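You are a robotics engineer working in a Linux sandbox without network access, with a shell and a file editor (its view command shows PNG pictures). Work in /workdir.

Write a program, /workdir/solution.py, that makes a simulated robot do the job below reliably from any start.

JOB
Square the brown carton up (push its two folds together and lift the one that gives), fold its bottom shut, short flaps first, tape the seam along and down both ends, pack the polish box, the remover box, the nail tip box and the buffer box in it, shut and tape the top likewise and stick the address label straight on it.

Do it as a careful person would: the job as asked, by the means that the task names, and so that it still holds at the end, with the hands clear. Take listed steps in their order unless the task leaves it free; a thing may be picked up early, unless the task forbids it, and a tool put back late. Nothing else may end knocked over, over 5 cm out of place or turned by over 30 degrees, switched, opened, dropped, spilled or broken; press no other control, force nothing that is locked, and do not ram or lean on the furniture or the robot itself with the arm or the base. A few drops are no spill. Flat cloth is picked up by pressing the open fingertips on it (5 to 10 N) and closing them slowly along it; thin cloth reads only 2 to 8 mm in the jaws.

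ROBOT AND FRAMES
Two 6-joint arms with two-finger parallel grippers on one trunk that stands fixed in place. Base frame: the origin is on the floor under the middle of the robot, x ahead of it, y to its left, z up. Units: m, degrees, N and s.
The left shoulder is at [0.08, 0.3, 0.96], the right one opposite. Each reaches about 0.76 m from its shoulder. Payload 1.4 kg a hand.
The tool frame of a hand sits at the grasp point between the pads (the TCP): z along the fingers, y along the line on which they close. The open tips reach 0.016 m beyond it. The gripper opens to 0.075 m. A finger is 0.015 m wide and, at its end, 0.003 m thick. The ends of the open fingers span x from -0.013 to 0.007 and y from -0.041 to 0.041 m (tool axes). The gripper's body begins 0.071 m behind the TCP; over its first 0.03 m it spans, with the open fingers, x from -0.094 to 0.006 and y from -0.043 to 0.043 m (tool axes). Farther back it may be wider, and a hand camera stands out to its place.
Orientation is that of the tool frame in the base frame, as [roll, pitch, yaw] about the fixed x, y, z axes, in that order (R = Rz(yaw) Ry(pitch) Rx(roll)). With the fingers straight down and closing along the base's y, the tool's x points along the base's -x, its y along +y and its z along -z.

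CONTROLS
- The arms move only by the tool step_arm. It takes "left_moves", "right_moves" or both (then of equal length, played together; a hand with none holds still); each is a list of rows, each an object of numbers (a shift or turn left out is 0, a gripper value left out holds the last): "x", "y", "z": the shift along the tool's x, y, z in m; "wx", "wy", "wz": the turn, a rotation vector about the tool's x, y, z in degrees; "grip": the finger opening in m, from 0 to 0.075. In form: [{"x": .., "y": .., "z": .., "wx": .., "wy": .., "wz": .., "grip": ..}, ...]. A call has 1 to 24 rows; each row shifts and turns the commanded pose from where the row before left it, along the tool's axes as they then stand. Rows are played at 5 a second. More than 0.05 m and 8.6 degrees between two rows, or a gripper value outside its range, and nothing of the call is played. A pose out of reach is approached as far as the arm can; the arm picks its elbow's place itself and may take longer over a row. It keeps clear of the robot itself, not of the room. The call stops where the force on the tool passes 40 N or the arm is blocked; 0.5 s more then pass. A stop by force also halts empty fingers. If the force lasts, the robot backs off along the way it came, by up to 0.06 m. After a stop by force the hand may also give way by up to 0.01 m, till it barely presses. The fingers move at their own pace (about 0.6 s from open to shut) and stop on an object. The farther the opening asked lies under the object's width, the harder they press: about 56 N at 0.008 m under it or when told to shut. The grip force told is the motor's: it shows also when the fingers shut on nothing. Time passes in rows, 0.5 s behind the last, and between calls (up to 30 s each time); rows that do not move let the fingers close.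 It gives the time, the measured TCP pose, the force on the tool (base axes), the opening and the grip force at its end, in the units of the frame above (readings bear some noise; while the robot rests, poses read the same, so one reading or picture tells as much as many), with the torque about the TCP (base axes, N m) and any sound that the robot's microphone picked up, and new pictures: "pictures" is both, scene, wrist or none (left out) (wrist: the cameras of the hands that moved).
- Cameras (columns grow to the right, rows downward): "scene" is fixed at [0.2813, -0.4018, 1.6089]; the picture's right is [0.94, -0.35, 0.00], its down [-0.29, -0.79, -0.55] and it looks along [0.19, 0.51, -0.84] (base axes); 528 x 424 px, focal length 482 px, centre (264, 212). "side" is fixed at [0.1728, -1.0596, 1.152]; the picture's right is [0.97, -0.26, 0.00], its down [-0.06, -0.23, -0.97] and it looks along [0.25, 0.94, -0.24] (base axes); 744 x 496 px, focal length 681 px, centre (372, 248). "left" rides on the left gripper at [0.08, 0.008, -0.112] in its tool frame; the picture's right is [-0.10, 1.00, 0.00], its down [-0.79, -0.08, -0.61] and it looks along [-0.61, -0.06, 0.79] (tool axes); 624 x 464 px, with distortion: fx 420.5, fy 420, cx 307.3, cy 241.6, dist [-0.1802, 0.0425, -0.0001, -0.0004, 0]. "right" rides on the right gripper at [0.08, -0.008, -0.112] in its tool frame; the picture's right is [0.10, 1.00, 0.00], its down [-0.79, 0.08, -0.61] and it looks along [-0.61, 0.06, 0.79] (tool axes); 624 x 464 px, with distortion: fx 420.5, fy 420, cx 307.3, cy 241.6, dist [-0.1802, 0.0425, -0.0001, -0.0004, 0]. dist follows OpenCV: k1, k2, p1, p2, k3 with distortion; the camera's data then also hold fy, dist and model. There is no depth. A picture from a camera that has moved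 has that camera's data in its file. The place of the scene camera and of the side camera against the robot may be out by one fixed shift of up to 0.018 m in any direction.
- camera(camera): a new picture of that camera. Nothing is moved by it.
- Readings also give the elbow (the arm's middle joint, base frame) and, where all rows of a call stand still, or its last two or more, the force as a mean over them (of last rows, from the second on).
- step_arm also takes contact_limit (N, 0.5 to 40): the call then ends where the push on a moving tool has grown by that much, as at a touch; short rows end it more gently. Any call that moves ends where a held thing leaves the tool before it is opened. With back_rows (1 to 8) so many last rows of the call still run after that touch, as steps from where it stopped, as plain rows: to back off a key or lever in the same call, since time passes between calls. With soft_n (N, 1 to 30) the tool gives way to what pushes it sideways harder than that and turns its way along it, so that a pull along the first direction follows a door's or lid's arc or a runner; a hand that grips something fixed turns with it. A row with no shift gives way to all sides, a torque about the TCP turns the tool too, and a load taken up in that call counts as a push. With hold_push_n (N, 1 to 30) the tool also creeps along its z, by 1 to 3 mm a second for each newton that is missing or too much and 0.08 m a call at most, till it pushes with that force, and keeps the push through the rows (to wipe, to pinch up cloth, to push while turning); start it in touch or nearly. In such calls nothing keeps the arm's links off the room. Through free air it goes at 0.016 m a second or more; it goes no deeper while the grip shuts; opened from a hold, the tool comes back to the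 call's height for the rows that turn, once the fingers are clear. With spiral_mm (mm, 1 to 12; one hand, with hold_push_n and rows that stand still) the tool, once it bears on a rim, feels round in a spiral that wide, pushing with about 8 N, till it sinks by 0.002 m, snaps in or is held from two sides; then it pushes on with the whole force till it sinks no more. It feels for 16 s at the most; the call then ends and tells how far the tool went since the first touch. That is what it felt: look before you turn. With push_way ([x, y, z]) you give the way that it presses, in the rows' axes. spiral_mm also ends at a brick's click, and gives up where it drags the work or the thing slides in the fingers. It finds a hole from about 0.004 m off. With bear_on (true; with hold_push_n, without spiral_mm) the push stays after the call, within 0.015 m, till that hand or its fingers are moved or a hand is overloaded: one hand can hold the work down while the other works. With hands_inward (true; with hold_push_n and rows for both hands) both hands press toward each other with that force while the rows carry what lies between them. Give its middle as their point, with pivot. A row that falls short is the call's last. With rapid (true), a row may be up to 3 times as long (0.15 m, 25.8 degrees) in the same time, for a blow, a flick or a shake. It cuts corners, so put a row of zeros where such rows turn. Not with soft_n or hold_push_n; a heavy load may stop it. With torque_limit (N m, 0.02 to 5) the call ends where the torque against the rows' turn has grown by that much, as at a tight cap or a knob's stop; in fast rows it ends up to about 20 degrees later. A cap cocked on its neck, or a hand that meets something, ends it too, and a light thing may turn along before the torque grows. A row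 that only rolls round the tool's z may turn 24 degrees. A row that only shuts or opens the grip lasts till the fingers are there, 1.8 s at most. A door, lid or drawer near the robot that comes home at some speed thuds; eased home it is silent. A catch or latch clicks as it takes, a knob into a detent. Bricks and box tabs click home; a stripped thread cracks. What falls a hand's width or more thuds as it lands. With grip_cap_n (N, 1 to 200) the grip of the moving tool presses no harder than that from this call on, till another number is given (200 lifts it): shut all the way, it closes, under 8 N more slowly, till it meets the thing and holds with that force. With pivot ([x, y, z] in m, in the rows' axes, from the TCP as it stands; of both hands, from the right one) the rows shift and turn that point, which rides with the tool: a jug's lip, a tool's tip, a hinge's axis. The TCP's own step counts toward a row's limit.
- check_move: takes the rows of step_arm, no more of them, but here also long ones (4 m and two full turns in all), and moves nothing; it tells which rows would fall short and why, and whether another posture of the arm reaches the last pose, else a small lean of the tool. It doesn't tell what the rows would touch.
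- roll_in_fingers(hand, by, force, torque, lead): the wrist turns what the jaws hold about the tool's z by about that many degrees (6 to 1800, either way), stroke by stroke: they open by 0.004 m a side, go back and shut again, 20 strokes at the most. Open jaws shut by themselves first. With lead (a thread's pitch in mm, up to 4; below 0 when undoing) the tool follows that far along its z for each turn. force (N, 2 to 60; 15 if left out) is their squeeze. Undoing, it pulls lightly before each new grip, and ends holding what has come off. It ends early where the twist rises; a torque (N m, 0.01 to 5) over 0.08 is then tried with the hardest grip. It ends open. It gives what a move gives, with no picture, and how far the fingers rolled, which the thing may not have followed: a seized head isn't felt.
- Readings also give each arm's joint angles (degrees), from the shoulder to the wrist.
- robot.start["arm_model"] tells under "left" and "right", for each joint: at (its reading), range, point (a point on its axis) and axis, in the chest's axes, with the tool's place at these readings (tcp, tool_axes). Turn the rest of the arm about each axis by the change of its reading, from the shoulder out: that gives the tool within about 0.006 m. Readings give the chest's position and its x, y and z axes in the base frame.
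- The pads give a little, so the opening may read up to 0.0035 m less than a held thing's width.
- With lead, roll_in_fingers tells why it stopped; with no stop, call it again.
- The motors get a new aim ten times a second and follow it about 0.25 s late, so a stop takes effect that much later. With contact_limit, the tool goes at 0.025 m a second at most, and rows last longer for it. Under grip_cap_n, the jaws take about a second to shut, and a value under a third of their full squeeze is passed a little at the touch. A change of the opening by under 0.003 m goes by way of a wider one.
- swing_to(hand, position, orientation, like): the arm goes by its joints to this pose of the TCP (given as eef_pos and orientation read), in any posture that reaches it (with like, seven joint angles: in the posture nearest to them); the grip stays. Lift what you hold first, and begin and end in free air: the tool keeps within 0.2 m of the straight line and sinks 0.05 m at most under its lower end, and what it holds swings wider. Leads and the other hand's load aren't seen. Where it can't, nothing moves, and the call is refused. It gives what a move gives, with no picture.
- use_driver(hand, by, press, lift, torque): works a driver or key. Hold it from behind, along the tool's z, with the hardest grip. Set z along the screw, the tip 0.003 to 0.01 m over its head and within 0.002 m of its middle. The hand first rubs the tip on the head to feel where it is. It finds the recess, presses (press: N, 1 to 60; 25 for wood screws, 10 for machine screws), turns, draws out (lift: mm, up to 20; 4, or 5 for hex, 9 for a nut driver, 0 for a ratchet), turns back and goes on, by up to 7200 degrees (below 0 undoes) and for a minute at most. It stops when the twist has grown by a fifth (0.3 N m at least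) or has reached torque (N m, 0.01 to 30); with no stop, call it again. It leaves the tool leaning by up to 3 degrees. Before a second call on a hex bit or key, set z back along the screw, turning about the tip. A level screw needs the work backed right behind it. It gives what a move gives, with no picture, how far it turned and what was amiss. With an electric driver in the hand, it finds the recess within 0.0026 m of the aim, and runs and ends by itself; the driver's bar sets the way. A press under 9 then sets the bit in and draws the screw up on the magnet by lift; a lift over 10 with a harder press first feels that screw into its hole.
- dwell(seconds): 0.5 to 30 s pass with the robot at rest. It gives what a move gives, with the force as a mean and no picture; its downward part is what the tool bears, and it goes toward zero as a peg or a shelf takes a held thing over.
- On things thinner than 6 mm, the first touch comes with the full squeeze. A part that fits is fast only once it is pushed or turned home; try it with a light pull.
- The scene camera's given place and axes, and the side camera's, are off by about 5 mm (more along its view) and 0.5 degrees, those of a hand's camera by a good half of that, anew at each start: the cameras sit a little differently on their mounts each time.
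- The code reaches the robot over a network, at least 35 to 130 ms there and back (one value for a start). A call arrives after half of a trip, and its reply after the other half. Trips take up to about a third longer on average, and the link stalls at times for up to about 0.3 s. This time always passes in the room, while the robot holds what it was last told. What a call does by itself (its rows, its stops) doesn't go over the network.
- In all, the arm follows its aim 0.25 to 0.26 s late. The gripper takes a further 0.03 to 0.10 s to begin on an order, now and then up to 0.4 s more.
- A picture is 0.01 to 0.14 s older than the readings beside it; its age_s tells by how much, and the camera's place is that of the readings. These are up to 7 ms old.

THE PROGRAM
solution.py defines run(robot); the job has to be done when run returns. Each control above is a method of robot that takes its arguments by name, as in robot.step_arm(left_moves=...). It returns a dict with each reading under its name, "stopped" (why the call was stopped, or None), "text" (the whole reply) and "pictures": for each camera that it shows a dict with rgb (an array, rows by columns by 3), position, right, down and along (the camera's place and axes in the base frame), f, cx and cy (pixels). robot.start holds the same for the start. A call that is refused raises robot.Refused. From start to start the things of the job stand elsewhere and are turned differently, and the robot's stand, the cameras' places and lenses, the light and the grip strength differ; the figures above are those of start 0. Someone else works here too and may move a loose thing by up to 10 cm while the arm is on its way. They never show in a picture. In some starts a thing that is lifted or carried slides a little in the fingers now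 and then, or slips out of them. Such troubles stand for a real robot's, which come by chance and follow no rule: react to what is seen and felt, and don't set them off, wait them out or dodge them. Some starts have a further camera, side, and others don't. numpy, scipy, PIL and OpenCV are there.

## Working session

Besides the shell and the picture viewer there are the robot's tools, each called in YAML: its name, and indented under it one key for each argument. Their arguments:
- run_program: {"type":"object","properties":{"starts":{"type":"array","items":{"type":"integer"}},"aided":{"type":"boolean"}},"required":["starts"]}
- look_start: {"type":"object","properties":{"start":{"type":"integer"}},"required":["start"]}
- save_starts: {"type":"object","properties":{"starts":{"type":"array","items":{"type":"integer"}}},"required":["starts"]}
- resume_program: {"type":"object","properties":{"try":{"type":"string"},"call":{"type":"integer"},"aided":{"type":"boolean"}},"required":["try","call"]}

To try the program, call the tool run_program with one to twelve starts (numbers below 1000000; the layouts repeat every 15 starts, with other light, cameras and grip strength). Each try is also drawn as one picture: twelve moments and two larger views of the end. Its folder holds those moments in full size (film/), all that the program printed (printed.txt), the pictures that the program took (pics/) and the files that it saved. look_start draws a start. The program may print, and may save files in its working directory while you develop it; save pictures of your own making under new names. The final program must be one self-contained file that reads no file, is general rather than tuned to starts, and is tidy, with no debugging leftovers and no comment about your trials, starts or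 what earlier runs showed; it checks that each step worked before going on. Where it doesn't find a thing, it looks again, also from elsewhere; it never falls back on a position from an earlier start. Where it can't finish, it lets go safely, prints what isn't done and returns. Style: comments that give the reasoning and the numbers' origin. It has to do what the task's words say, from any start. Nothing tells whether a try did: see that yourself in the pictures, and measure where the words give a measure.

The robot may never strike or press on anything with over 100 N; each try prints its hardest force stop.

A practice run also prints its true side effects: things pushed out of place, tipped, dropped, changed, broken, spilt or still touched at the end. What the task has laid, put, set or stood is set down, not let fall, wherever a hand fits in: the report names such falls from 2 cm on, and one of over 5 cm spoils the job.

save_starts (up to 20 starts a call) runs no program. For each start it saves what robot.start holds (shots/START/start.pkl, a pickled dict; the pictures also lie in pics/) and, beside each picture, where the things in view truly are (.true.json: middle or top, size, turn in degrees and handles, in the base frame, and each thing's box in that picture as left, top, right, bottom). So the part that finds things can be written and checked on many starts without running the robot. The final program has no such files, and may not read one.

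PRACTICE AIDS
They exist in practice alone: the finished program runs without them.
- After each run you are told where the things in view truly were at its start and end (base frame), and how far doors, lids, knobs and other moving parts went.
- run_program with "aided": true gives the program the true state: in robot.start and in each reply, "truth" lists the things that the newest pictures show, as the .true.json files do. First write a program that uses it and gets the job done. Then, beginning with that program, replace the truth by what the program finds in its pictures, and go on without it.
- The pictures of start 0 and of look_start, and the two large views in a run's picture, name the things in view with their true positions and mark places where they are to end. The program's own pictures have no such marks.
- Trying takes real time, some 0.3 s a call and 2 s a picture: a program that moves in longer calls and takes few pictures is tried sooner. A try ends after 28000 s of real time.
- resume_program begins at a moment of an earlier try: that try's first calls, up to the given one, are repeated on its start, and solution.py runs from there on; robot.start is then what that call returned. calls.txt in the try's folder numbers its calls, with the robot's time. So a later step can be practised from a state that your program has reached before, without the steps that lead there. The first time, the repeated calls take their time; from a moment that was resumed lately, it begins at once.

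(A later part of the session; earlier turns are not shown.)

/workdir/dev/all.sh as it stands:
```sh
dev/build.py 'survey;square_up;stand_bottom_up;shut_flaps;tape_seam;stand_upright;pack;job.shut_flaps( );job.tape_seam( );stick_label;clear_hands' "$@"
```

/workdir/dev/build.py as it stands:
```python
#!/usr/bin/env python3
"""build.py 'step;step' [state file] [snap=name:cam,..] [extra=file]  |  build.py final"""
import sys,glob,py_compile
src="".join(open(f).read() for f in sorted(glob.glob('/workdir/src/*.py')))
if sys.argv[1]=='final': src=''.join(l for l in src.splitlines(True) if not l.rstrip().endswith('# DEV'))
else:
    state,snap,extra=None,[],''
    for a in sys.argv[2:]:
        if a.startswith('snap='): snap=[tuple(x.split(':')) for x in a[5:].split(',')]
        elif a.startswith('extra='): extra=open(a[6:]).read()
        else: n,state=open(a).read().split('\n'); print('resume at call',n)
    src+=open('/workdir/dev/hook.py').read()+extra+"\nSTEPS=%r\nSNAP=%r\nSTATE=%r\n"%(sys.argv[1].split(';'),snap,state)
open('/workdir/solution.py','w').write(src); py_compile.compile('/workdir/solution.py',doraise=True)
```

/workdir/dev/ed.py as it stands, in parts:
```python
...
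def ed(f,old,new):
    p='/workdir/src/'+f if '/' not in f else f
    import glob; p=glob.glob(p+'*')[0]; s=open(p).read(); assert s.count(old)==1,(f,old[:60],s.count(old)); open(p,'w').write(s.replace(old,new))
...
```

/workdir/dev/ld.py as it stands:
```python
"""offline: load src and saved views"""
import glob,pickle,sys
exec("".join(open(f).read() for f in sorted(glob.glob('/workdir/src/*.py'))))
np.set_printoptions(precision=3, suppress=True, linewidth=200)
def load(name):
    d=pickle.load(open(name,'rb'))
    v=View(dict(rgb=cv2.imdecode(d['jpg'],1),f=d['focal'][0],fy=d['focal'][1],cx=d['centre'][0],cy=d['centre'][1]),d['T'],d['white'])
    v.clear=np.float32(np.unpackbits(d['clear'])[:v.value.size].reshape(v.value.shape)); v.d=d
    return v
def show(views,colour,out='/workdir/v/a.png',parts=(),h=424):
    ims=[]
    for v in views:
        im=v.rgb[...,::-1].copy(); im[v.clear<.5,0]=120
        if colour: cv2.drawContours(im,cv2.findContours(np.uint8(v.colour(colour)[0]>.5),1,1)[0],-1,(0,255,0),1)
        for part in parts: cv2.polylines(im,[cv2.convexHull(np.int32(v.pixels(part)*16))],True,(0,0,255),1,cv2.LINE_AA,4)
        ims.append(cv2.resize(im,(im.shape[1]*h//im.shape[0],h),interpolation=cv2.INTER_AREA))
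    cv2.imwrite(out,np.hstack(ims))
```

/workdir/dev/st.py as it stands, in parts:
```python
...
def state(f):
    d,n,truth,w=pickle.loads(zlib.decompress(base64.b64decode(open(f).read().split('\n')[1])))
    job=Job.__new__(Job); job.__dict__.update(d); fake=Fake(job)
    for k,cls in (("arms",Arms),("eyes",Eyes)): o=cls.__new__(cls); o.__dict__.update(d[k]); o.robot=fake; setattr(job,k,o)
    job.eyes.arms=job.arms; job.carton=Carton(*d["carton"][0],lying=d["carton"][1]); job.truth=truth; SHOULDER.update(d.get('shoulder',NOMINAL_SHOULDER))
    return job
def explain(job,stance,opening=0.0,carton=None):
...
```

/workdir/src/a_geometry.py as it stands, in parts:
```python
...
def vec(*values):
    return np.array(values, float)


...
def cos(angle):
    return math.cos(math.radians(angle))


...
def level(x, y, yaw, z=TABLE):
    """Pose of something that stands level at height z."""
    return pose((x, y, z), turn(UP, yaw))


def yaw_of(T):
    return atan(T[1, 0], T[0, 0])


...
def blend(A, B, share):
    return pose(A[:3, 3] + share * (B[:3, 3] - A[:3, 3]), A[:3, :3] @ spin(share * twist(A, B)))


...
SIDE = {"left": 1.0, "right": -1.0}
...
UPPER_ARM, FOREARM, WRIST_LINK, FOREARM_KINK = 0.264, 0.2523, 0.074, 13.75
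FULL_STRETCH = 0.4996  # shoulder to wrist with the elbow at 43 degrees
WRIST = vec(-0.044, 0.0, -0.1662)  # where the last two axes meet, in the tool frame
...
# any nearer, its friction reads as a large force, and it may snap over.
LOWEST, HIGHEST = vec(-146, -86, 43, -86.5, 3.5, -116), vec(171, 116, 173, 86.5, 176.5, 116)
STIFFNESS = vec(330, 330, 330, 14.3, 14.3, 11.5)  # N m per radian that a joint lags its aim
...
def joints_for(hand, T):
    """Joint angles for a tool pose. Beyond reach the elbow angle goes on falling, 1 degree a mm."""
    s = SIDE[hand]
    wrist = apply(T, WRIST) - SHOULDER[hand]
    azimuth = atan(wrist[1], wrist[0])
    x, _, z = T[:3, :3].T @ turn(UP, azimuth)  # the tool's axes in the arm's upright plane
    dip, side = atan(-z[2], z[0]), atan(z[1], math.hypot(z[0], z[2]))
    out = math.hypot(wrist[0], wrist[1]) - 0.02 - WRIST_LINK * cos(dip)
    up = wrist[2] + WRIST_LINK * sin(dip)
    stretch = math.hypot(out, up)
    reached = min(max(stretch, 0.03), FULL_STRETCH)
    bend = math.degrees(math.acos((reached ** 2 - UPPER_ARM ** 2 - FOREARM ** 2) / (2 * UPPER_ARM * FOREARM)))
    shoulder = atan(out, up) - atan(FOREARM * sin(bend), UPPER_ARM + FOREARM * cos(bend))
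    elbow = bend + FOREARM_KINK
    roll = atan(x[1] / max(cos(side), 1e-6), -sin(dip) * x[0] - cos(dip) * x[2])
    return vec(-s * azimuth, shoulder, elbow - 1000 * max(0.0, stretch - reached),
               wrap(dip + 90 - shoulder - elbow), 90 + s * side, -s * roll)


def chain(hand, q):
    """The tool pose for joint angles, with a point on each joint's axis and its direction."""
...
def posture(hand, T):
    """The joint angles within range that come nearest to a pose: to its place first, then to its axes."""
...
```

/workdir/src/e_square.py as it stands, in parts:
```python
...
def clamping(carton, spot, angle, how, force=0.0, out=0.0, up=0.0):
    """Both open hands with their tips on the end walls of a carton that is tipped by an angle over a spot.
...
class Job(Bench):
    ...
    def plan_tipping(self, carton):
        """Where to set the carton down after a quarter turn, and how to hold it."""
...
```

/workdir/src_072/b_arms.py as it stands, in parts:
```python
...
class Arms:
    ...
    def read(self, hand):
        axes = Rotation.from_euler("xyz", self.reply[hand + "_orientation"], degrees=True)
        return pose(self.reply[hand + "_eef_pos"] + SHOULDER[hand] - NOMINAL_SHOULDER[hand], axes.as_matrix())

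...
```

```bash
cd /workdir; cat dev/tri.sh dev/lg.sh dev/f.sh; ls runs | tail -12; python3 - <<'E'
import pickle,glob
f=glob.glob('shots/0/start.pkl')[0]
d=pickle.load(open(f,'rb'))
for j in d['arm_model']['right']['joints'] if 'joints' in d['arm_model']['right'] else d['arm_model']['right'].items(): print(j)
E
```

```text
#!/bin/bash
# tri.sh RUN [max lines]: troubles of all starts of a run
for d in /workdir/runs/$1_start*; do echo "--- ${d##*start} $(grep '^==' $d/log.txt | tail -1)"; grep -e TROUBLE -e '!!' -e '   bare' -e thud -e STOP $d/log.txt | grep -v -e 'search plan:' -e 'search steady' -e 'search plan_opening' | sed -E 's/<[a-z_]+:[0-9]+//; s/\| C.*(STOP|heard)/\1/; s/; the commanded.*//; s/stopped in row//; s/ +/ /g' | cut -c1-130 | head -${2:-8}; done
#!/bin/bash
# lg.sh RUN_startN [from-regex] [max lines] [width] [lines after first TROUBLE]
f=/workdir/runs/$1/log.txt
awk -v p="${2:-.}" '$0 ~ p {s=1} s' $f | grep -v -e 'sighting' -e '^  File' -e '^    ' -e '^[~^ ]*$' -e 'search.*cost 0\.[0-4]' | awk '!/^#[0-9]* t[0-9]* travel/ || /STOP|reach/' | awk -v k=${5:-3} '/^TROUBLE/ && !t {t=NR} !t || NR<=t+k' | sed -E 's/ [bflr][BT]-?[012]\b//g; s/<[a-z_]+:[0-9]+//; s/ w0\b//g; s/ r-?0\b//; s/ t[0-9]+ / /; s/ e\[(-?[0-3] ?){3}\]//g; s/ F\[(-?[0-3] ?){3}\]//g; s/ [0-9.]+s( true|$)/\1/; s/ bB90 fB90 lB90 rB90/ B90/; s/ bT90 fT90 lT90 rT90/ T90/; s/ +/ /g; s/\b0\././g' | head -${3:-60} | cut -c1-${4:-180}
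sed -E 's/<[a-z_]+:[0-9]+//; s/\| C.*(STOP|heard)/\1/; s/\| C.*//; s/; the commanded.*//; s/ +/ /g; s/ [0-9.]+s( |$)/ /' | cut -c1-${1:-125}
074_start2
075_start15
075_start16
075_start18
075_start20
075_start21
075_start22
075_start23
075_start25
075_start26
075_start27
075_start29
('at', [47.2, 23.29, 0.0, 80.11, 76.44, 89.82, 47.07])
('range', [[-148.0, 173.0], [-88.0, 118.0], [0.0, 0.0], [2.0, 175.0], [-88.0, 88.0], [2.0, 178.0], [-118.0, 118.0]])
('point', [[0.06, -0.3, -0.0409], [0.0736, -0.2853, 0.0], [0.0736, -0.2853, 0.0], [0.1445, -0.2087, 0.2425], [0.3159, -0.0237, 0.2441], [0.3429, 0.0055, 0.1702], [0.316, -0.0234, 0.1348]])
('axis', [[0.0, 0.0, 1.0], [-0.7337, 0.6795, 0.0], [0.0, 0.0, 0.0], [-0.7337, 0.6795, 0.0], [-0.7337, 0.6795, 0.0], [-0.6795, -0.7337, -0.0028], [-0.0003, 0.0042, -1.0]])
('slides', [False, False, False, False, False, False, False])
('tcp', [0.272, -0.0229, 0.0038])
('tool_axes', [[-1.0, -0.0023, 0.0003], [-0.0023, 1.0, 0.0042], [-0.0003, 0.0042, -1.0]])
```

```bash
cd /workdir; grep -n "STEP\|TROUBLE" runs/075_start27/log.txt | head -30; ls runs/075_start27 | grep -v "^fit\|^view"
```

```text
272:TROUBLE tip_over:1458<turn_over:1422 the carton is not between the fingers
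288:TROUBLE tip_over:1458<turn_over:1422 the carton is not between the fingers
309:TROUBLE tip_over:1458<turn_over:1422 the carton is not between the fingers
325:TROUBLE tip_over:1458<turn_over:1422 the carton is not between the fingers
351:TROUBLE tip_over:1458<turn_over:1422 the carton is not between the fingers
359:TROUBLE turn_over:1430<stand_upright:1474 the carton does not turn over
calls.txt
film
film.png
log.txt
pics
printed.txt
solution.py
state_shut_flaps.txt
state_square_up.txt
state_stand_bottom_up.txt
state_survey.txt
state_tape_seam.txt
```

```bash
cd /workdir; sed -n 250,292p runs/075_start27/log.txt | sed -E 's/<[a-z_]+:[0-9]+//; s/ +/ /g; s/\b0\././g' | cut -c1-260
```

```text
#193 t397 let_gun_down:1689 R[.345 -.492 .837] e[0 -3 1] F[-3 1 -2] w22 G(8 0 9 a46) 
#194 t400 let_gun_down:1689 R[.322 -.493 .768] e[3 -5 5] F[0 0 14] w22 G(3 0 -1 a85) 
#195 t401 let_gun_down:1690 R[.323 -.493 .768] e[3 -5 4] F[-2 -1 16] w22 G(3 0 -2 a85) 
#196 t402 seek_gun:1704 R[.325 -.493 .769] e[2 0 1] F[-1 1 0] w50 
#197 t404 seek_gun:1705 R[.297 -.493 .86 ] e[2 0 1] F[0 0 0] w70 
 fit52 seek:1062 red m0.97 .311 -.495 -2.2 .0s true ([.322, -.493, .775], -2.0)
 fit53 seek:1062 red m1.00 .324 -.495 178.0 .0s true ([.322, -.493, .775], -2.0)
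#199 t408 follow:831 L[.335 .048 1.062] e[0 -1 -1] F[-1 0 -1] w0 R[.317 -.425 1.012] e[2 2 0] F[1 -1 1] w70 
#200 t411 follow:832 L[.326 .153 1.04 ] e[-1 0 0] F[-1 0 0] w74 R[.269 -.233 1.035] e[2 0 0] F[1 0 0] w75 | C[.35 -.07 .864] y-20 p90 r-0 w89 bB90 fB90 lB90 rB90 fT1 rT-0 
 fit54 fit_carton:929 card m0.97 .350 -.068 -18.5 1.4 2.8 .2s true C[ .35 -.07 .864] y-20 p90 r-0 w89 bB90 fB90 lB90 rB90 fT1 lT0 rT-0
 fit55 fit_carton:929 card m0.95 .348 -.065 -18.7 2.1 2.8 .2s true C[ .35 -.07 .864] y-20 p90 r-0 w89 bB90 fB90 lB90 rB90 fT1 lT0 rT-0
 fit56 fit_carton:929 card m1.00 .353 -.066 -19.8 1.4 3.6 .1s true C[ .35 -.07 .864] y-20 p90 r-0 w89 bB90 fB90 lB90 rB90 fT1 lT0 rT-0
== stand_upright (call 202)
 search work_spot:1466 .369 -.0844 cost .00 .1s
 search plan_tipping:1443 .349 -.0507 1.15 -47.8 38 38 -.342 cost 2.93 !! 13.3s
#203 t428 follow:831 L[.408 .09 .952] e[-1 1 0] F[2 0 0] w74 R[.361 -.211 .983] e[2 1 1] F[1 0 0] w75 | C[.35 -.07 .864] y-20 p90 r0 w89 bB90 fB90 lB90 rB90 lT0 rT-0 
#204 t431 follow:832 L[.415 .06 .904] e[1 1 -1] F[0 -1 0] w29 R[.363 -.203 .98 ] e[2 1 0] F[0 0 0] w31 | C[.35 -.07 .864] y-20 p90 r0 w89 bB90 fB90 lB90 rB90 lT0 
 fit57 fit_carton:929 card m0.99 .351 -.068 -19.6 4.8 3.1 .3s true C[ .35 -.07 .864] y-20 p90 r0 w89 bB90 fB90 lB90 rB90 lT0
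#208 t434 tip_over:1456 L[.412 .053 .895] e[3 10 11] F[-1 0 1] w29 R[.375 -.195 .922] e[23 -6 115] F[0 0 2] w30 | C[.352 -.068 .864] y-19 p90 r0 w89 bB90 fB90 lB90 rB90 lT0 rT-0 right hand out of reach, approached as far as the arm can: row 9 (row 9: joint 3 a
#209 t435 tip_over:1456 L[.412 .053 .895] e[5 16 10] F[0 0 1] w29 R[.372 -.194 .909] e[152 24 212] F[0 0 -1] w31 | C[.354 -.067 .864] y-18 p90 r-0 w89 bB90 fB90 lB90 rB90 lT0 rT-0 right hand out of reach, approached as far as the arm can: row 1 (row 1: joint 3
#210 t436 tip_over:1456 L[.411 .053 .895] e[19 32 3] F[1 0 1] w29 R[.37 -.194 .905] e[208 19 266] F[2 0 -1] w31 right hand out of reach, approached as far as the arm can: row 1 (row 1: joint 3 at its end (1 is at the shoulder); short by .044
#211 t437 tip_over:1456 L[.411 .053 .895] e[19 32 3] F[0 0 1] w29 R[.365 -.195 .897] e[203 19 259] F[1 0 0] w31 right hand out of reach, approached as far as the arm can: row 1 (row 1: joint 3 at its end (1 is at the shoulder); short by .033
TROUBLE tip_over:1458 the carton is not between the fingers
#212 t438 back_off:871 L[.414 .06 .894] e[2 7 0] F[0 -1 -1] w42 R[.366 -.196 .884] e[7 0 102] F[1 0 1] w43 right hand out of reach, approached as far as the arm can: row 2 (row 2: joint 3 at its end (1 is at the shoulder); short by .01 
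#213 t440 back_off:875 L[.406 .115 .946] e[3 6 -1] F[0 -1 0] w42 R[.331 -.23 .934] e[4 -1 0] F[1 0 -2] w43 
#214 t443 follow:831 L[.37 .106 .952] e[4 6 2] F[-2 1 -1] w42 R[.291 -.194 .942] e[2 -1 1] F[0 0 0] w43 
#215 t446 follow:832 L[.294 .124 1.01 ] e[1 3 3] F[0 1 0] w74 R[.212 -.189 1.002] e[3 0 -2] F[0 0 0] w75 
 fit58 fit_carton:929 card m0.94 .386 -.076 -18.0 22.8 .8 -8.5 4.2 .4s true C[ .354 -.067 .864] y-18 p90 r-0 w89 bB90 fB90 lB90 rB90 lT0 rT-0
 fit59 fit_carton:929 card m0.99 .352 -.064 -19.4 88.4 95.0 89.4 95.0 2.8 1.2 .6s true C[ .354 -.067 .864] y-18 p90 r-0 w89 bB90 fB90 lB90 rB90 lT0 rT-0
 search work_spot:1466 .369 -.0844 cost .00 .1s
 search plan_tipping:1443 .349 -.0485 .423 -47 36.6 37.6 -.33 cost 3.12 !! 13.5s
#219 t464 follow:831 L[.404 .068 .955] e[2 6 0] F[0 0 1] w74 R[.306 -.195 .959] e[3 -2 1] F[-1 -1 0] w75 
#220 t467 follow:832 L[.42 .07 .905] e[3 8 0] F[0 0 0] w30 R[.364 -.198 .983] e[4 0 0] F[1 -2 1] w30 | C[.354 -.067 .864] y-18 p90 r0 w89 bB90 fB90 lB90 rB90 lT0 
#221 t468 travel:826 L[.417 .061 .905] e[0 0 0] F[0 1 1] w30 
 fit60 fit_carton:929 card m0.98 .354 -.066 -18.4 7.0 2.1 .3s true C[ .354 -.067 .864] y-18 p90 r0 w89 bB90 fB90 lB90 rB90 lT0
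#225 t470 tip_over:1456 L[.415 .058 .901] e[2 7 12] F[3 0 -1] w30 R[.356 -.198 .94 ] e[28 -5 146] F[0 0 1] w30 | C[.354 -.067 .864] y-18 p90 r-0 w89 bB90 fB90 lB90 rB90 lT0 rT-0 right hand out of reach, approached as far as the arm can: row 6 (row 6: joint 3 a
#226 t471 tip_over:1456 L[.415 .058 .901] e[5 17 17] F[0 1 0] w30 R[.356 -.197 .932] e[124 16 252] F[0 -1 0] w30 right hand out of reach, approached as far as the arm can: row 1 (row 1: joint 3 at its end (1 is at the shoulder); short by .03 
#227 t472 tip_over:1456 L[.415 .058 .901] e[23 37 8] F[0 0 0] w30 R[.352 -.198 .922] e[167 7 277] F[0 -1 -1] w30 right hand out of reach, approached as far as the arm can: row 1 (row 1: joint 3 at its end (1 is at the shoulder); short by .036
TROUBLE tip_over:1458 the carton is not between the fingers
#228 t473 back_off:871 L[.417 .061 .902] e[2 2 1] F[0 0 0] w42 R[.353 -.198 .917] e[-4 -1 139] F[0 0 1] w42 right hand out of reach, approached as far as the arm can: row 1 (row 1: joint 3 at its end (1 is at the shoulder); short by .007
#229 t478 back_off:875 L[.41 .112 .955] e[1 2 1] F[-1 0 -1] w42 R[.31 -.233 .964] e[-2 -1 0] F[-1 -1 -1] w42 
#230 t481 follow:831 L[.367 .1 .954] e[0 1 2] F[-1 1 -1] w42 R[.264 -.199 .964] e[-1 -1 0] F[0 -1 -1] w42 
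#231 t484 follow:832 L[.297 .121 1.005] e[2 -1 0] F[1 2 0] w75 R[.212 -.183 1.004] e[0 -1 -1] F[-1 -1 0] w75 
```

View /workdir/runs/075_start27/film.png

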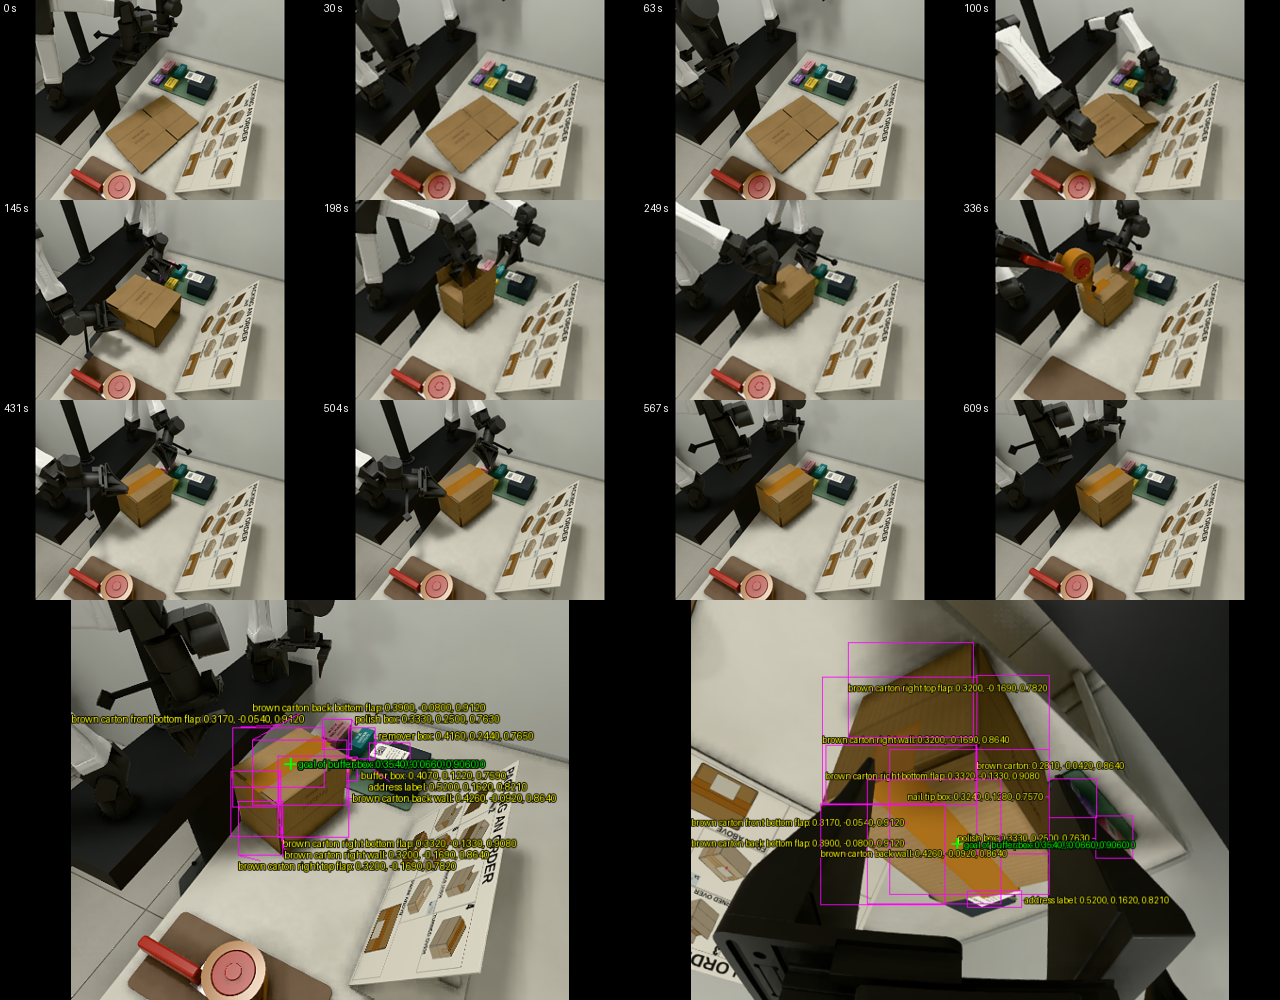

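```bash
cd /workdir; cat dev/st.py; dev/all.sh >/dev/null; cat > /tmp/t1.py <<'E'
exec(open('/workdir/dev/st.py').read())
np.set_printoptions(precision=3,suppress=True)
job=state('runs/075_start27/state_tape_seam.txt')
c=job.carton
print(c.values, job.edge, job.arms.offset)
how=(-47.8,38,38,-.342)
spot=level(.349,-.0507,1.15)
for a,out,up in ((0,.028,.02),(0,.025,0),(0,0,0),(50,0,0),(90,0,0),(90,.02,0)):
    st=clamping(c,blend(c.spot,spot,a/90),a,how,out=out,up=up)
    for h in SIDE: print(a,out,h,st[h][:3,3],joints_for(h,st[h]), chain(h,posture(h,st[h]))[0][:3,3])
E
python3 /tmp/t1.py
```

```text
"""offline: job from a saved state, with an ideal robot"""
exec(open('/workdir/dev/ld.py').read())
import zlib,base64,time
class Fake:
    def __init__(s,job): s.job=job; s.rows=0
    def step_arm(s,**k):
        a=s.job.arms; r=dict(a.reply,stopped=None,text="")
        for h in SIDE:
            if h+'_moves' in k:
                T=a.aim[h]; r[h+'_eef_pos']=T[:3,3]-SHOULDER[h]+NOMINAL_SHOULDER[h]; r[h+'_orientation']=Rotation.from_matrix(T[:3,:3]).as_euler('xyz',degrees=True)
                for row in k[h+'_moves']:
                    if 'grip' in row: r[h+'_gripper_width']=max(row['grip'],.0027)
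        return r
def state(f):
    d,n,truth,w=pickle.loads(zlib.decompress(base64.b64decode(open(f).read().split('\n')[1])))
    job=Job.__new__(Job); job.__dict__.update(d); fake=Fake(job)
    for k,cls in (("arms",Arms),("eyes",Eyes)): o=cls.__new__(cls); o.__dict__.update(d[k]); o.robot=fake; setattr(job,k,o)
    job.eyes.arms=job.arms; job.carton=Carton(*d["carton"][0],lying=d["carton"][1]); job.truth=truth; SHOULDER.update(d.get('shoulder',NOMINAL_SHOULDER))
    return job
def explain(job,stance,opening=0.0,carton=None):
    out=[];shapes=[]
    for hand,T in stance.items():
        q=joints_for(hand,T); fingers,arm=job.shape(hand,np.clip(q,LOWEST,HIGHEST),opening); shapes.append(np.vstack([fingers,arm]))
        room=np.minimum(q-LOWEST,HIGHEST-q); t=['%s q%d=%.0f'%(hand[0],i,q[i]) for i in range(6) if room[i]<10]
        for name,parts in list(job.things.items())+[('table',[cuboid(0,2,-2,2,0,TABLE)])]+([('carton',carton.parts())] if carton else []):
            B=Blocks(parts); f,a=B.gap(fingers),B.gap(arm)
            if f<.007 and name not in('table','carton'): t.append('%s fing-%s %.0f'%(hand[0],name,f*1000))
            if a<.014: t.append('%s arm%d-%s %.0f'%(hand[0],np.argmin([B.gap(b[None]) for b in arm]),name,a*1000))
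        out+=t
    if len(shapes)==2 and apart(*shapes)<.03: out.append('apart %.0f'%(1000*apart(*shapes)))
    return '; '.join(out)
import json
def layout(n):
    """ideal job after the survey, from the true places"""
    job=state('/workdir/runs/065_start4/state_survey.txt'); T={}
    for f in glob.glob('/workdir/shots/%d/pics/*.true.json'%n)+glob.glob('/workdir/shots/%d/pics/*.true.json'%(n+15)):
        d=json.load(open(f)); T.update({t['name']:t for t in (d if isinstance(d,list) else d['things'])})
    T.update({'red tape gun':dict(centre=g[:2]+[0],yaw=g[2]) for k,g in json.load(open('/workdir/dev/guns.json')).items() if int(k)==n})
    for h in SIDE: job.arms.offset[h]*=0
    c=T['brown carton']; job.carton=lying(level(*c['centre'][:2],c['yaw']+90),2); job.things={'stand':STAND}; job.places={}
    b=T['green work board']; board=level(*b['centre'][:2],b['yaw']+90); job.things['green board']=[apply(board,GREEN_BOARD)]
    for name,(x,y) in zip(BOXES,((-.125,.055),(-.042,.055),(-.125,-.068),(-.042,-.068))):
        job.places[name]=board@level(x,y,90,.006+BOXES[name][1][2]/2); job.things[name]=[apply(job.places[name],box_shape(name))]
    job.places['label']=board@pose(LABEL_ON_BOARD); job.things['feeder']=[apply(job.places['label'],FEEDER)]
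    g=T['red tape gun']; gun=level(*g['centre'][:2],g['yaw'],BOARD+GUN_HALF)@pose((-.094,-.017,0))
    job.seek=lambda *a:gun; job.find_gun(gun[:3,3],0); del job.seek
    job.edge=job.things["gun board"][0][:,0].mean()-.2
    job.things["leaflet"]=[apply(pose((job.edge+.385,job.carton.spot[1,3],TABLE),turn(Y,15)),cuboid(0,.1,-.28,.22,-.05,.28))]
    return job
import os
def surveyed(n):
    job=state(max(glob.glob('/workdir/runs/*_start%d/state_survey.txt'%n),key=os.path.getmtime)); SHOULDER.update(NOMINAL_SHOULDER)
    for h in SIDE: job.arms.offset[h]*=0
    job.taken_from={}; job.arms.rips=0; job.things['wall']=[cuboid(-1,2,[.535,.443,.453,.448,.497,.455,.445,.453,.497,.445,.55,.438,.443,.441,.548][n%15],2,0,2)]
    job.things["leaflet"]=[apply(pose((job.edge+.385,job.carton.spot[1,3],TABLE),turn(Y,15)),cuboid(0,.1,-.28,.22,-.05,.28))]
    return job
[  0.35   -0.068 -18.538  90.     90.     95.     90.     95.      1.391   0.      2.758   0.   ] 0.22903604450540782 {'left': array([ 0.122,  0.087,  0.015, -1.307,  0.909,  1.551]), 'right': array([ 0.028,  0.016,  0.49 , -1.045,  0.868, -2.803])}
0 0.028 left [0.411 0.074 0.911] [ 17.825  10.007 135.445 -12.63   37.474 -90.787] [0.411 0.074 0.911]
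0 0.028 right [ 0.314 -0.218  0.911] [  5.095 -43.776 174.278 -11.095  57.378 -71.355] [ 0.348 -0.215  0.982]
0 0.025 left [0.411 0.071 0.891] [ 18.382  13.615 137.264 -18.544  37.885 -90.17 ] [0.411 0.071 0.891]
0 0.025 right [ 0.314 -0.215  0.891] [  6.322 -35.196 178.042 -23.814  58.449 -70.648] [ 0.388 -0.207  0.977]
0 0 left [0.403 0.048 0.891] [ 23.016  13.934 138.03  -23.265  41.41  -85.452] [0.403 0.048 0.891]
0 0 right [ 0.322 -0.191  0.891] [ 15.6   -27.573 176.827 -32.483  66.654 -65.759] [ 0.134 -0.244  0.636]
50 0 left [0.396 0.063 0.887] [ 20.449  26.125 101.571  38.408  39.328 -69.474] [0.396 0.063 0.887]
50 0 right [ 0.363 -0.187  0.887] [  0.896  10.1   123.368  37.931  38.477 -76.274] [ 0.363 -0.187  0.887]
90 0 left [0.375 0.076 0.805] [ 16.014  55.587  80.262  63.772  28.96  -63.16 ] [0.375 0.076 0.805]
90 0 right [ 0.38  -0.176  0.805] [  2.387  60.297  74.64   86.061  37.179 -88.484] [ 0.38  -0.176  0.805]
90 0.02 left [0.374 0.096 0.805] [ 13.414  55.779  80.425  67.697  29.925 -68.074] [0.374 0.096 0.805]
90 0.02 right [ 0.38  -0.196  0.805] [ -0.364  61.129  73.521  88.944  39.031 -91.781] [ 0.38  -0.196  0.805]
```

```bash
cd /workdir; cat src/f_close.py; cat dev/dry.sh /tmp/d2.py /tmp/d1.py; cat dev/ed.py
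```

```text
    # ----- shutting the flaps

    def pinch(self, *hands):
        """Shut the fingers on card, which reads 2 to 4 mm in them."""
        self.arms.shut(*hands)
        if not all(0.0012 < self.arms.opening(hand) < 0.008 for hand in hands):
            raise Trouble("a flap is not between the fingers")

    def carry_by_short_flaps(self, spot):
        """Pinch both short flaps, which holds the carton square, and set it at a spot."""
        goal = self.carton.at(spot).with_flaps(self.carton.upper[NEAR], 0, self.carton.upper[FAR], 0)

        def plan():
            dips = self.choose(lambda first, last: [by_short_flaps(self.carton, first), by_short_flaps(self.carton, first, 0.06),
                                                    by_short_flaps(goal, last)], (58, 35, 75), (58, 42, 70), opening=0.05)
            return by_short_flaps(self.carton, dips[0], 0.06), *dips

        first, dip = self.approach(plan, both(0.05))
        self.arms.move(by_short_flaps(self.carton, first))
        self.pinch(*SIDE)
        self.arms.move(by_short_flaps(self.carton, first, 0.006), by_short_flaps(goal, dip, 0.006), by_short_flaps(goal, dip), rest=2)
        self.carton = goal
        return dip

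    def shutting_spot(self):
        """Where the wrists can best turn to the long flaps and the gun still reaches the left wall."""
        blocks, (x, y, yaw) = self.blocks(), self.work_spot()

        def cost(x, y, yaw, *dips):
            carton = self.carton.at(level(x, y, yaw))
            groups = [[by_long_flap(carton, hand, angle, dip, back) for angle, back in ((0, 0), (0, 0.02), (74, 0))]
                      for hand, dip in zip(SIDE, dips)]
            total = sum(self.strain(stances, blocks) for stances in groups + [[by_short_flaps(carton, 55)]])
            self.bear_gun(gun_hold(3 - HANG))
            total += self.strain([rolling(carton, self.hold, *end, off=0.008) for end in zip(STRETCHES[0], (12, 20))], blocks)
            del self.arms.load["right"]
            return total + self.crowding(carton)

        return level(*search(cost, (x, x - 0.07, x + 0.05), (min(y, -0.05), y - 0.12, y + 0.04),
                             (yaw - 7, yaw - 22, yaw + 8), (18, -5, 30), (8, -12, 30))[:3])

    def fold_short_flaps(self):
        """Both hands fold them in; then the right one spans their gap and holds both."""
        arms, dip = self.arms, 58

        def folding(hand, angle, radius, opening, lean, dip, force=0.0):
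            """The hand's outer finger bears on the flap at a radius from its crease."""
            s = SIDE[hand]
            flap, corner = self.carton.flap(LEFT if s > 0 else RIGHT, angle), APEX + s * opening / 2 * Y
            T = tip_pose(apply(flap, (CARD, 0.008 * s, radius)), self.carton.rim[:3, :3] @ leaning(s * lean, dip), corner)
            return {hand: pushing(hand, T, -force * flap[:3, 0], corner)}

        def both_at(angles, force=0.0):
            return {hand: folding(hand, a, 0.05, 0.04, np.clip(a / 2, 0, 25), dip, force)[hand] for hand, a in zip(SIDE, angles)}

        start = self.carton.upper[[LEFT, RIGHT]] - 12
        if start.max() < 15:
            dip, start = self.carry_by_short_flaps(self.shutting_spot()), vec(0, 0)
            arms.move(both_at(start), grip=both(0.04), rest=2)
        else:  # they were folded before
            self.travel({hand: shifted(T, 0.05 * UP) for hand, T in both_at(start).items()}, both(0.04))
            arms.move(both_at(start))
        # A crease of this length takes about 0.2 N m.
        arms.move(*[both_at(angles, 4) for angles in np.linspace(start, (97, 97), 11)], speed=0.05, rest=2)
        self.carton = self.carton.with_flaps(self.carton.upper[NEAR], 95, self.carton.upper[FAR], 95)
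        self.expect(both_at((97, 97)), 0.018, "a short flap did not fold")
        arms.move(folding("left", 100, 0.034, 0.0, 35, dip, 3), grip={"left": 0.0}, rest=1)
        arms.move(folding("right", 97, 0.066, 0.075, 20, 54), grip={"right": 0.075}, rest=1)
        arms.move(folding("right", 97, 0.0675, 0.075, 0, 54), rest=2)

    def expect(self, stance, within, otherwise):
        if any(distance(T, self.arms.at(hand)) > within for hand, T in stance.items()):
            raise Trouble(otherwise)

    def fold_long_flaps(self):
        """The left hand leans the far flap over the short ones, the right hand the near one; then each is laid flat.

        They are pinched to be bent, as a push would shove the light carton. The left hand ends astride the seam.
        """
        arms, sides, openings = self.arms, LONG_FLAP, {"left": 0.052, "right": 0.0}

        def pinching(*how):
            return by_long_flap(self.carton, *how)

        def pressing(hand, angle, heading, dip, force=0.0, off=0.0):
            """The left hand is open and presses with its far finger, so that the other comes onto the near flap."""
            flap = self.carton.flap(sides[hand], angle)
            T = tip_pose(apply(flap, (CARD + 0.001 + off, 0.055, 0.056)),
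                         self.carton.rim[:3, :3] @ hand_axes(heading, dip), APEX + openings[hand] / 2 * Y)
            return {hand: pushing(hand, T, -force * flap[:3, 0], APEX)}

        def note(hand, angle):
            self.carton = self.carton.with_flaps(*np.where(np.arange(4) == sides[hand], angle, self.carton.upper))

        def bend(hand, angle):
            start = self.carton.upper[sides[hand]]
            arms.move(*[pinching(hand, a, dips[hand]) for a in np.linspace(start, angle, 6)], rest=2)
            note(hand, angle)

        def take_hold(hand):
            start, others = self.carton.upper[sides[hand]], {each: arms.at(each) for each in SIDE}
            dips[hand], = self.choose(lambda dip: [others | pinching(hand, a, dip) for a in (start, 50)]
                                      + [pinching(hand, 74, dip), pinching(hand, start, dip, 0.02)], (10, -12, 30), opening=0.04)
            self.travel(pinching(hand, start, dips[hand], 0.04), {hand: 0.045})
            arms.move(pinching(hand, start, dips[hand]))
            self.pinch(hand)

        def lay_flat(hand):
            bend(hand, 74)
            arms.move(pinching(hand, 74, dips[hand]), rest=12)  # the crease takes a few seconds to set
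            bend(hand, 42)  # where it then rests by itself
            arms.move(grip={hand: 0.025}, rest=2)
            arms.move(pinching(hand, 42, dips[hand], 0.05), speed=0.1)
            heading, others = -90 * SIDE[hand], {each: arms.at(each) for each in SIDE}
            how = self.choose(lambda *how: [others | pressing(hand, a, *how) for a in (42, 90)],
                              (heading, heading - 20, heading + 15), (45, 30, 65))
            self.travel(pressing(hand, 42, *how, off=0.025), {hand: openings[hand]})
            arms.move(*[pressing(hand, a, *how, min(a / 6 - 6, 6.5)) for a in range(42, 91, 8)], pressing(hand, 90, *how, 16), speed=0.05, rest=2)
            note(hand, 90)
            self.expect(pressing(hand, 90, *how), 0.025, "a long flap did not fold")
            if apply(inv(self.carton.rim) @ arms.at(hand), APEX)[2] > 0.014:
                raise Trouble("a long flap does not lie flat")

        dips = {}
        take_hold("left")
        bend("left", 52)
        take_hold("right")
        bend("left", 72)  # only now are the short flaps so low that the near one can't wedge on their edges
        bend("right", 52)
        bend("left", 54)  # these fingers reach beyond their flap, into the near one's way
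        lay_flat("right")
        lay_flat("left")
        arms.move({"right": shifted(arms.at("right"), 0.05 * UP)})

    def shut_flaps(self):
        for _ in range(4):
            try:
                self.fold_short_flaps()
                return self.fold_long_flaps()
            except Trouble:
                self.back_off()
            self.see_flaps()
        raise Trouble("the flaps do not fold shut")

    def see_flaps(self):
        """Flaps that were let go spring back to about 0.6 of their bend."""
        self.carton = self.carton.with_flaps(*(0.6 * self.carton.upper))
        self.see_carton(flaps=30)
#!/bin/bash
cd /workdir; c="$1"; shift; a=(); b=(); i=0; for n in ${@:-$(seq 0 14)}; do if ((i++%2)); then b+=($n); else a+=($n); fi; done
python3 dev/dry.py "$c" ${a[@]} > /tmp/a0 & python3 dev/dry.py "$c" ${b[@]} > /tmp/a1; wait; cat /tmp/a0 /tmp/a1
job.make_room(); wall,later,how,_=job.plan_opening(0.);  job.carton=lying(later,80); OUT.append(('',0,'  at %s'%np.round(job.carton.values[:3],2))); job.tip_over(9)
job.arms.at0=job.arms.at
def tape(job):
    job.bear_gun(gun_hold(-60)); del job.things['gun']; self=job; tilts=job.plan_tilts(); blocks,carton=job.blocks(),Blocks(job.carton.parts())
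    for s in range(4):
        for e in range(2):
            st=[job.rolling(STRETCHES[s][e],tilts[s,e],off=o) for o in (0,.02)]; c=job.strain(st,blocks,carton)
            if c>LIM: OUT.append(('',c,'  roll %d%d %.1f %s'%(s,e,c,explain(job,st[1],0,job.carton))))
    job.steady([self.rolling(STRETCHES[s][e], tilts[s, e]) for s,e in ((1,0),(1,1),(0,0))]); del job.arms.load['right']; job.things['gun']=G; job.park(*SIDE)
G=job.things['gun']
job.shut_flaps(); tape(job); OUT.append(("",0,"B")); job.tip_over(9); OUT.append(("",0,"C")); job.tip_over(9); OUT.append(('',0,'  -- top')); job.pack()

job.shut_flaps(); tape(job)
"""ed(file, old, new): exact single replacement; cut(file, a, b, new): replace from a up to (not including) b"""
def ed(f,old,new):
    p='/workdir/src/'+f if '/' not in f else f
    import glob; p=glob.glob(p+'*')[0]; s=open(p).read(); assert s.count(old)==1,(f,old[:60],s.count(old)); open(p,'w').write(s.replace(old,new))
def cut(f,a,b,new):
    p='/workdir/src/'+f if '/' not in f else f
    import glob; p=glob.glob(p+'*')[0]; s=open(p).read(); assert s.count(a)==1,(f,a[:60],s.count(a)); i=s.index(a); j=s.index(b,i+1) if b else len(s); open(p,'w').write(s[:i]+new+s[j:])
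```

```bash
cd /workdir; cp -r src src_075; cat > /tmp/e.py <<'E'
exec(open('/workdir/dev/ed.py').read())
ed('a_',"FULL_STRETCH = 0.4996  # shoulder to wrist with the elbow at 43 degrees","LEAST_STRETCH, FULL_STRETCH = 0.1025, 0.4996  # shoulder to wrist with the elbow at 171 and at 43 degrees")
ed('a_',"vec(171, 116, 173, 86.5, 176.5, 116)","vec(171, 116, 171, 86.5, 176.5, 116)")
ed('a_',"Beyond reach the elbow angle goes on falling, 1 degree a mm.","Out of reach, the elbow angle runs on by 1 degree a mm.")
ed('a_',"min(max(stretch, 0.03), FULL_STRETCH)","min(max(stretch, LEAST_STRETCH), FULL_STRETCH)")
ed('a_',"elbow - 1000 * max(0.0, stretch - reached)","elbow - 1000 * (stretch - reached)")
E
python3 /tmp/e.py; dev/all.sh >/dev/null; cat > /tmp/t1.py <<'E'
exec(open('/workdir/dev/st.py').read())
np.set_printoptions(precision=3,suppress=True)
print(math.sqrt(.264**2+.2523**2+2*.264*.2523*cos(171-13.75)))
job=state('runs/075_start27/state_tape_seam.txt')
c=job.carton
spot,how=job.plan_tipping(c)
print(spot[:2,3],yaw_of(spot),how)
for a,out,up in ((0,.028,.02),(0,.025,0),(0,0,0),(50,0,0),(90,0,0),(90,.02,0)):
    st=clamping(c,blend(c.spot,spot,a/90),a,how,out=out,up=up)
    print(explain(job,st,.03))
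    for h in ['right']: print(a,out,h,st[h][:3,3],joints_for(h,st[h]), chain(h,posture(h,st[h]))[0][:3,3])
E
python3 /tmp/t1.py; grep -h "search plan_tipping" runs/07[25]_*/log.txt | awk '{print $3,$4,$5,$6,$7,$8,$9,$11}' | sort -k8 -n | tail -25
```

```text
0.1024736106492972
[ 0.333 -0.098] -1.6601941095930197 [-44.547  38.     38.     -0.672]
r q2=170
0 0.028 right [ 0.328 -0.223  0.911] [  1.792 -35.067 169.844 -11.897  53.922 -72.161] [ 0.328 -0.223  0.911]
r q2=181
0 0.025 right [ 0.329 -0.22   0.891] [  2.883 -27.317 180.953 -21.219  54.841 -71.436] [ 0.336 -0.22   0.898]
r q2=176
0 0 right [ 0.337 -0.196  0.891] [ 11.322 -22.294 176.29  -28.924  62.071 -66.322] [ 0.341 -0.196  0.894]

50 0 right [ 0.36  -0.216  0.875] [ -4.724  14.181 121.418  44.154  37.798 -82.78 ] [ 0.36  -0.216  0.875]
l arm14-polish box 10; l arm14-remover box 10; l arm7-buffer box 12; l arm15-feeder 7; r q3=87
90 0 right [ 0.357 -0.225  0.79 ] [ -5.265  61.253  80.306  86.899  40.635 -93.883] [ 0.357 -0.225  0.79 ]
l arm14-polish box 4; l arm14-remover box 4; l arm7-buffer box 12; l arm15-feeder 2; r q3=90
90 0.02 right [ 0.356 -0.245  0.79 ] [ -8.145  62.215  78.815  89.525  42.827 -96.693] [ 0.356 -0.245  0.79 ]
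0.401 -0.00789 -1.38 -60.5 26.2 36.1 0.331 0.14
0.309 -0.12 -13 -48.7 26.8 38 0.991 0.23
0.344 -0.0202 -2.22 -48.3 31.5 25.1 1 0.27
0.46 -0.0873 -4.39 -72.1 36 38 1 0.35
0.379 -0.131 -8.5 -58 33.8 34.9 -0.741 0.37
0.388 -0.00539 -0.673 -50.2 23.6 17 0.0503 0.51
0.457 -0.0303 -1.61 -68.3 36.9 38 0.15 0.53
0.354 -0.0537 -6.28 -53.1 30.7 38 0.393 0.66
0.347 -0.0857 1.08 -57.2 37.9 32.7 -0.244 1.11
0.27 -0.0292 -4.21 -35.3 28.9 38 0.503 1.17
0.388 -0.0683 -3.76 -52.9 38 23.9 -0.33 1.29
0.308 -0.0814 -9.1 -44.5 30.7 38 0.502 1.36
0.393 -0.104 -10.5 -59.6 29 38 0.521 1.47
0.379 -0.0135 -5.41 -54.7 31.1 19 -0.0654 1.51
0.276 -0.0511 -2.69 -29.4 35.5 38 -0.0154 1.52
0.273 -0.0352 -5.15 -33.4 25.6 38 0.46 1.61
0.382 -0.0484 -4.1 -51.8 31.7 15.2 0.0866 1.74
0.364 -0.0821 -8.12 -55.5 31.6 38 0.584 1.76
0.355 -0.124 -6.72 -48.5 37.4 38 -0.519 2.77
0.349 -0.0819 1.48 -54.5 38 28.7 -0.554 2.81
0.349 -0.0507 1.15 -47.8 38 38 -0.342 2.93
0.345 -0.0541 0.432 -46.8 38 37.8 -0.348 2.98
0.349 -0.0485 0.423 -47 36.6 37.6 -0.33 3.12
0.377 -0.118 -11.2 -53.9 15 38 0.863 3.15
0.347 -0.0498 -0.722 -46.3 34.2 37.8 -0.231 3.22
```

```bash
cd /workdir; grep -h "out of reach" runs/07[25]_*/log.txt | grep -v "joint 3" | sed -E 's/^#[0-9]+ t[0-9]+ ([a-z_]+):[0-9]+(<[a-z_]+)?.*(left|right) hand out of reach, approached as far as the arm can:(.*)/\1\2 \3 \4/' | cut -c1-200 | head -40
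```

```text
roll<lay_tape right  row 1 (row 1: the arm would meet the other arm; short by .007 m and 3.
roll<lay_tape right  row 7 (row 7: the arm would meet the other arm; short by .008 m and 2. heard: rip
follow<travel right  row 19 (row 19: the arm would meet the other arm; short by .019 m and 
follow<travel right  row 1 (row 1: the arm would meet the other arm; short by .045 m and 5.
follow<travel right  row 2 (row 2: the arm would meet the other arm; short by .02 m and 3.0
follow<travel right  row 18 (row 18: the arm would meet the other arm; short by .007 m and 
follow<travel right  row 1 (row 1: the arm would meet the other arm; short by .03 m and 8.0
follow<travel right  row 1 (row 1: the arm would meet the other arm; short by .031 m and 8.
follow<travel right  row 1 (row 1: the arm would meet the other arm; short by .031 m and 2.
follow<travel right  row 1 (row 1: the arm would meet the other arm; short by .027 m and 5.
follow<travel right  row 20 (row 20: the arm would meet the other arm; short by .02 m and 3
follow<travel right  row 1 (row 1: the arm would meet the other arm; short by .049 m and 7.
pick<put_in right  row 6 (row 6: the arm would meet the other arm; short by .006 m and 1.
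pick<put_in right  row 1 (row 1: the arm would meet the other arm; short by .048 m and 8.
follow<travel right  row 19 (row 19: the arm would meet the other arm; short by .01 m and 1
follow<travel right  row 1 (row 1: the arm would meet the other arm; short by .045 m and 5.
follow<travel right  row 4 (row 4: the arm would meet the other arm; short by .01 m and 1.0
follow<travel right  row 1 (row 1: the arm would meet the other arm; short by .032 m and 8.
pick<put_in right  row 5 (row 5: the arm would meet the other arm; short by .007 m and 4.
pick<put_in right  row 1 (row 1: the arm would meet the other arm; short by .015 m and 8.
follow<travel right  row 20 (row 20: the arm would meet the other arm; short by .017 m and 
follow<travel right  row 1 (row 1: the arm would meet the other arm; short by .049 m and 7.
follow<travel right  row 2 (row 2: the arm would meet the other arm; short by .021 m and 4.
follow<travel right  row 1 (row 1: the arm would meet the other arm; short by .012 m and 3.
follow<travel right  row 1 (row 1: the arm would meet the other arm; short by .043 m and 7.
pick<hand_over left  row 10 (row 10: joint 6 at its end (1 is at the shoulder); short by .00
pick<hand_over left  row 1 (row 1: joint 6 at its end (1 is at the shoulder); short by .002 
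pick<hand_over left  row 1 (row 1: joint 6 at its end (1 is at the shoulder); short by .002 
stick_label left  row 4 (row 4: the arm would meet the robot's body; short by .004 m and 
stick_label left  row 2 (row 2: the arm would meet the robot's body; short by .004 m and 
follow<travel left  row 7 (row 7: the arm would meet the other arm; short by .007 m and .0
follow<travel left  row 1 (row 1: the arm would meet the other arm; short by .034 m and 8.0
stick_label right  row 6 (row 6: the arm would meet the other arm; short by .005 m and .
stick_label right  row 4 (row 4: the arm would meet the other arm; short by .004 m and .
stick_label right  row 5 (row 5: the arm would meet the other arm; short by .005 m and .
follow<travel right  row 23 (row 23: joint 4 at its end (1 is at the shoulder); short by .0
take_hold<fold_long_flaps right  row 2 (row 2: the arm can't take that pose from this posture; short by 
back_off<shut_flaps right  row 7 (row 7: joint 4, 6 at its end (1 is at the shoulder); short by .
follow<travel left  row 1 (row 1: the arm would meet the other arm; short by .027 m and 2.0
steady<lay_tape left  row 10 (row 10: the arm would meet the robot's body; short by .008 m an
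```

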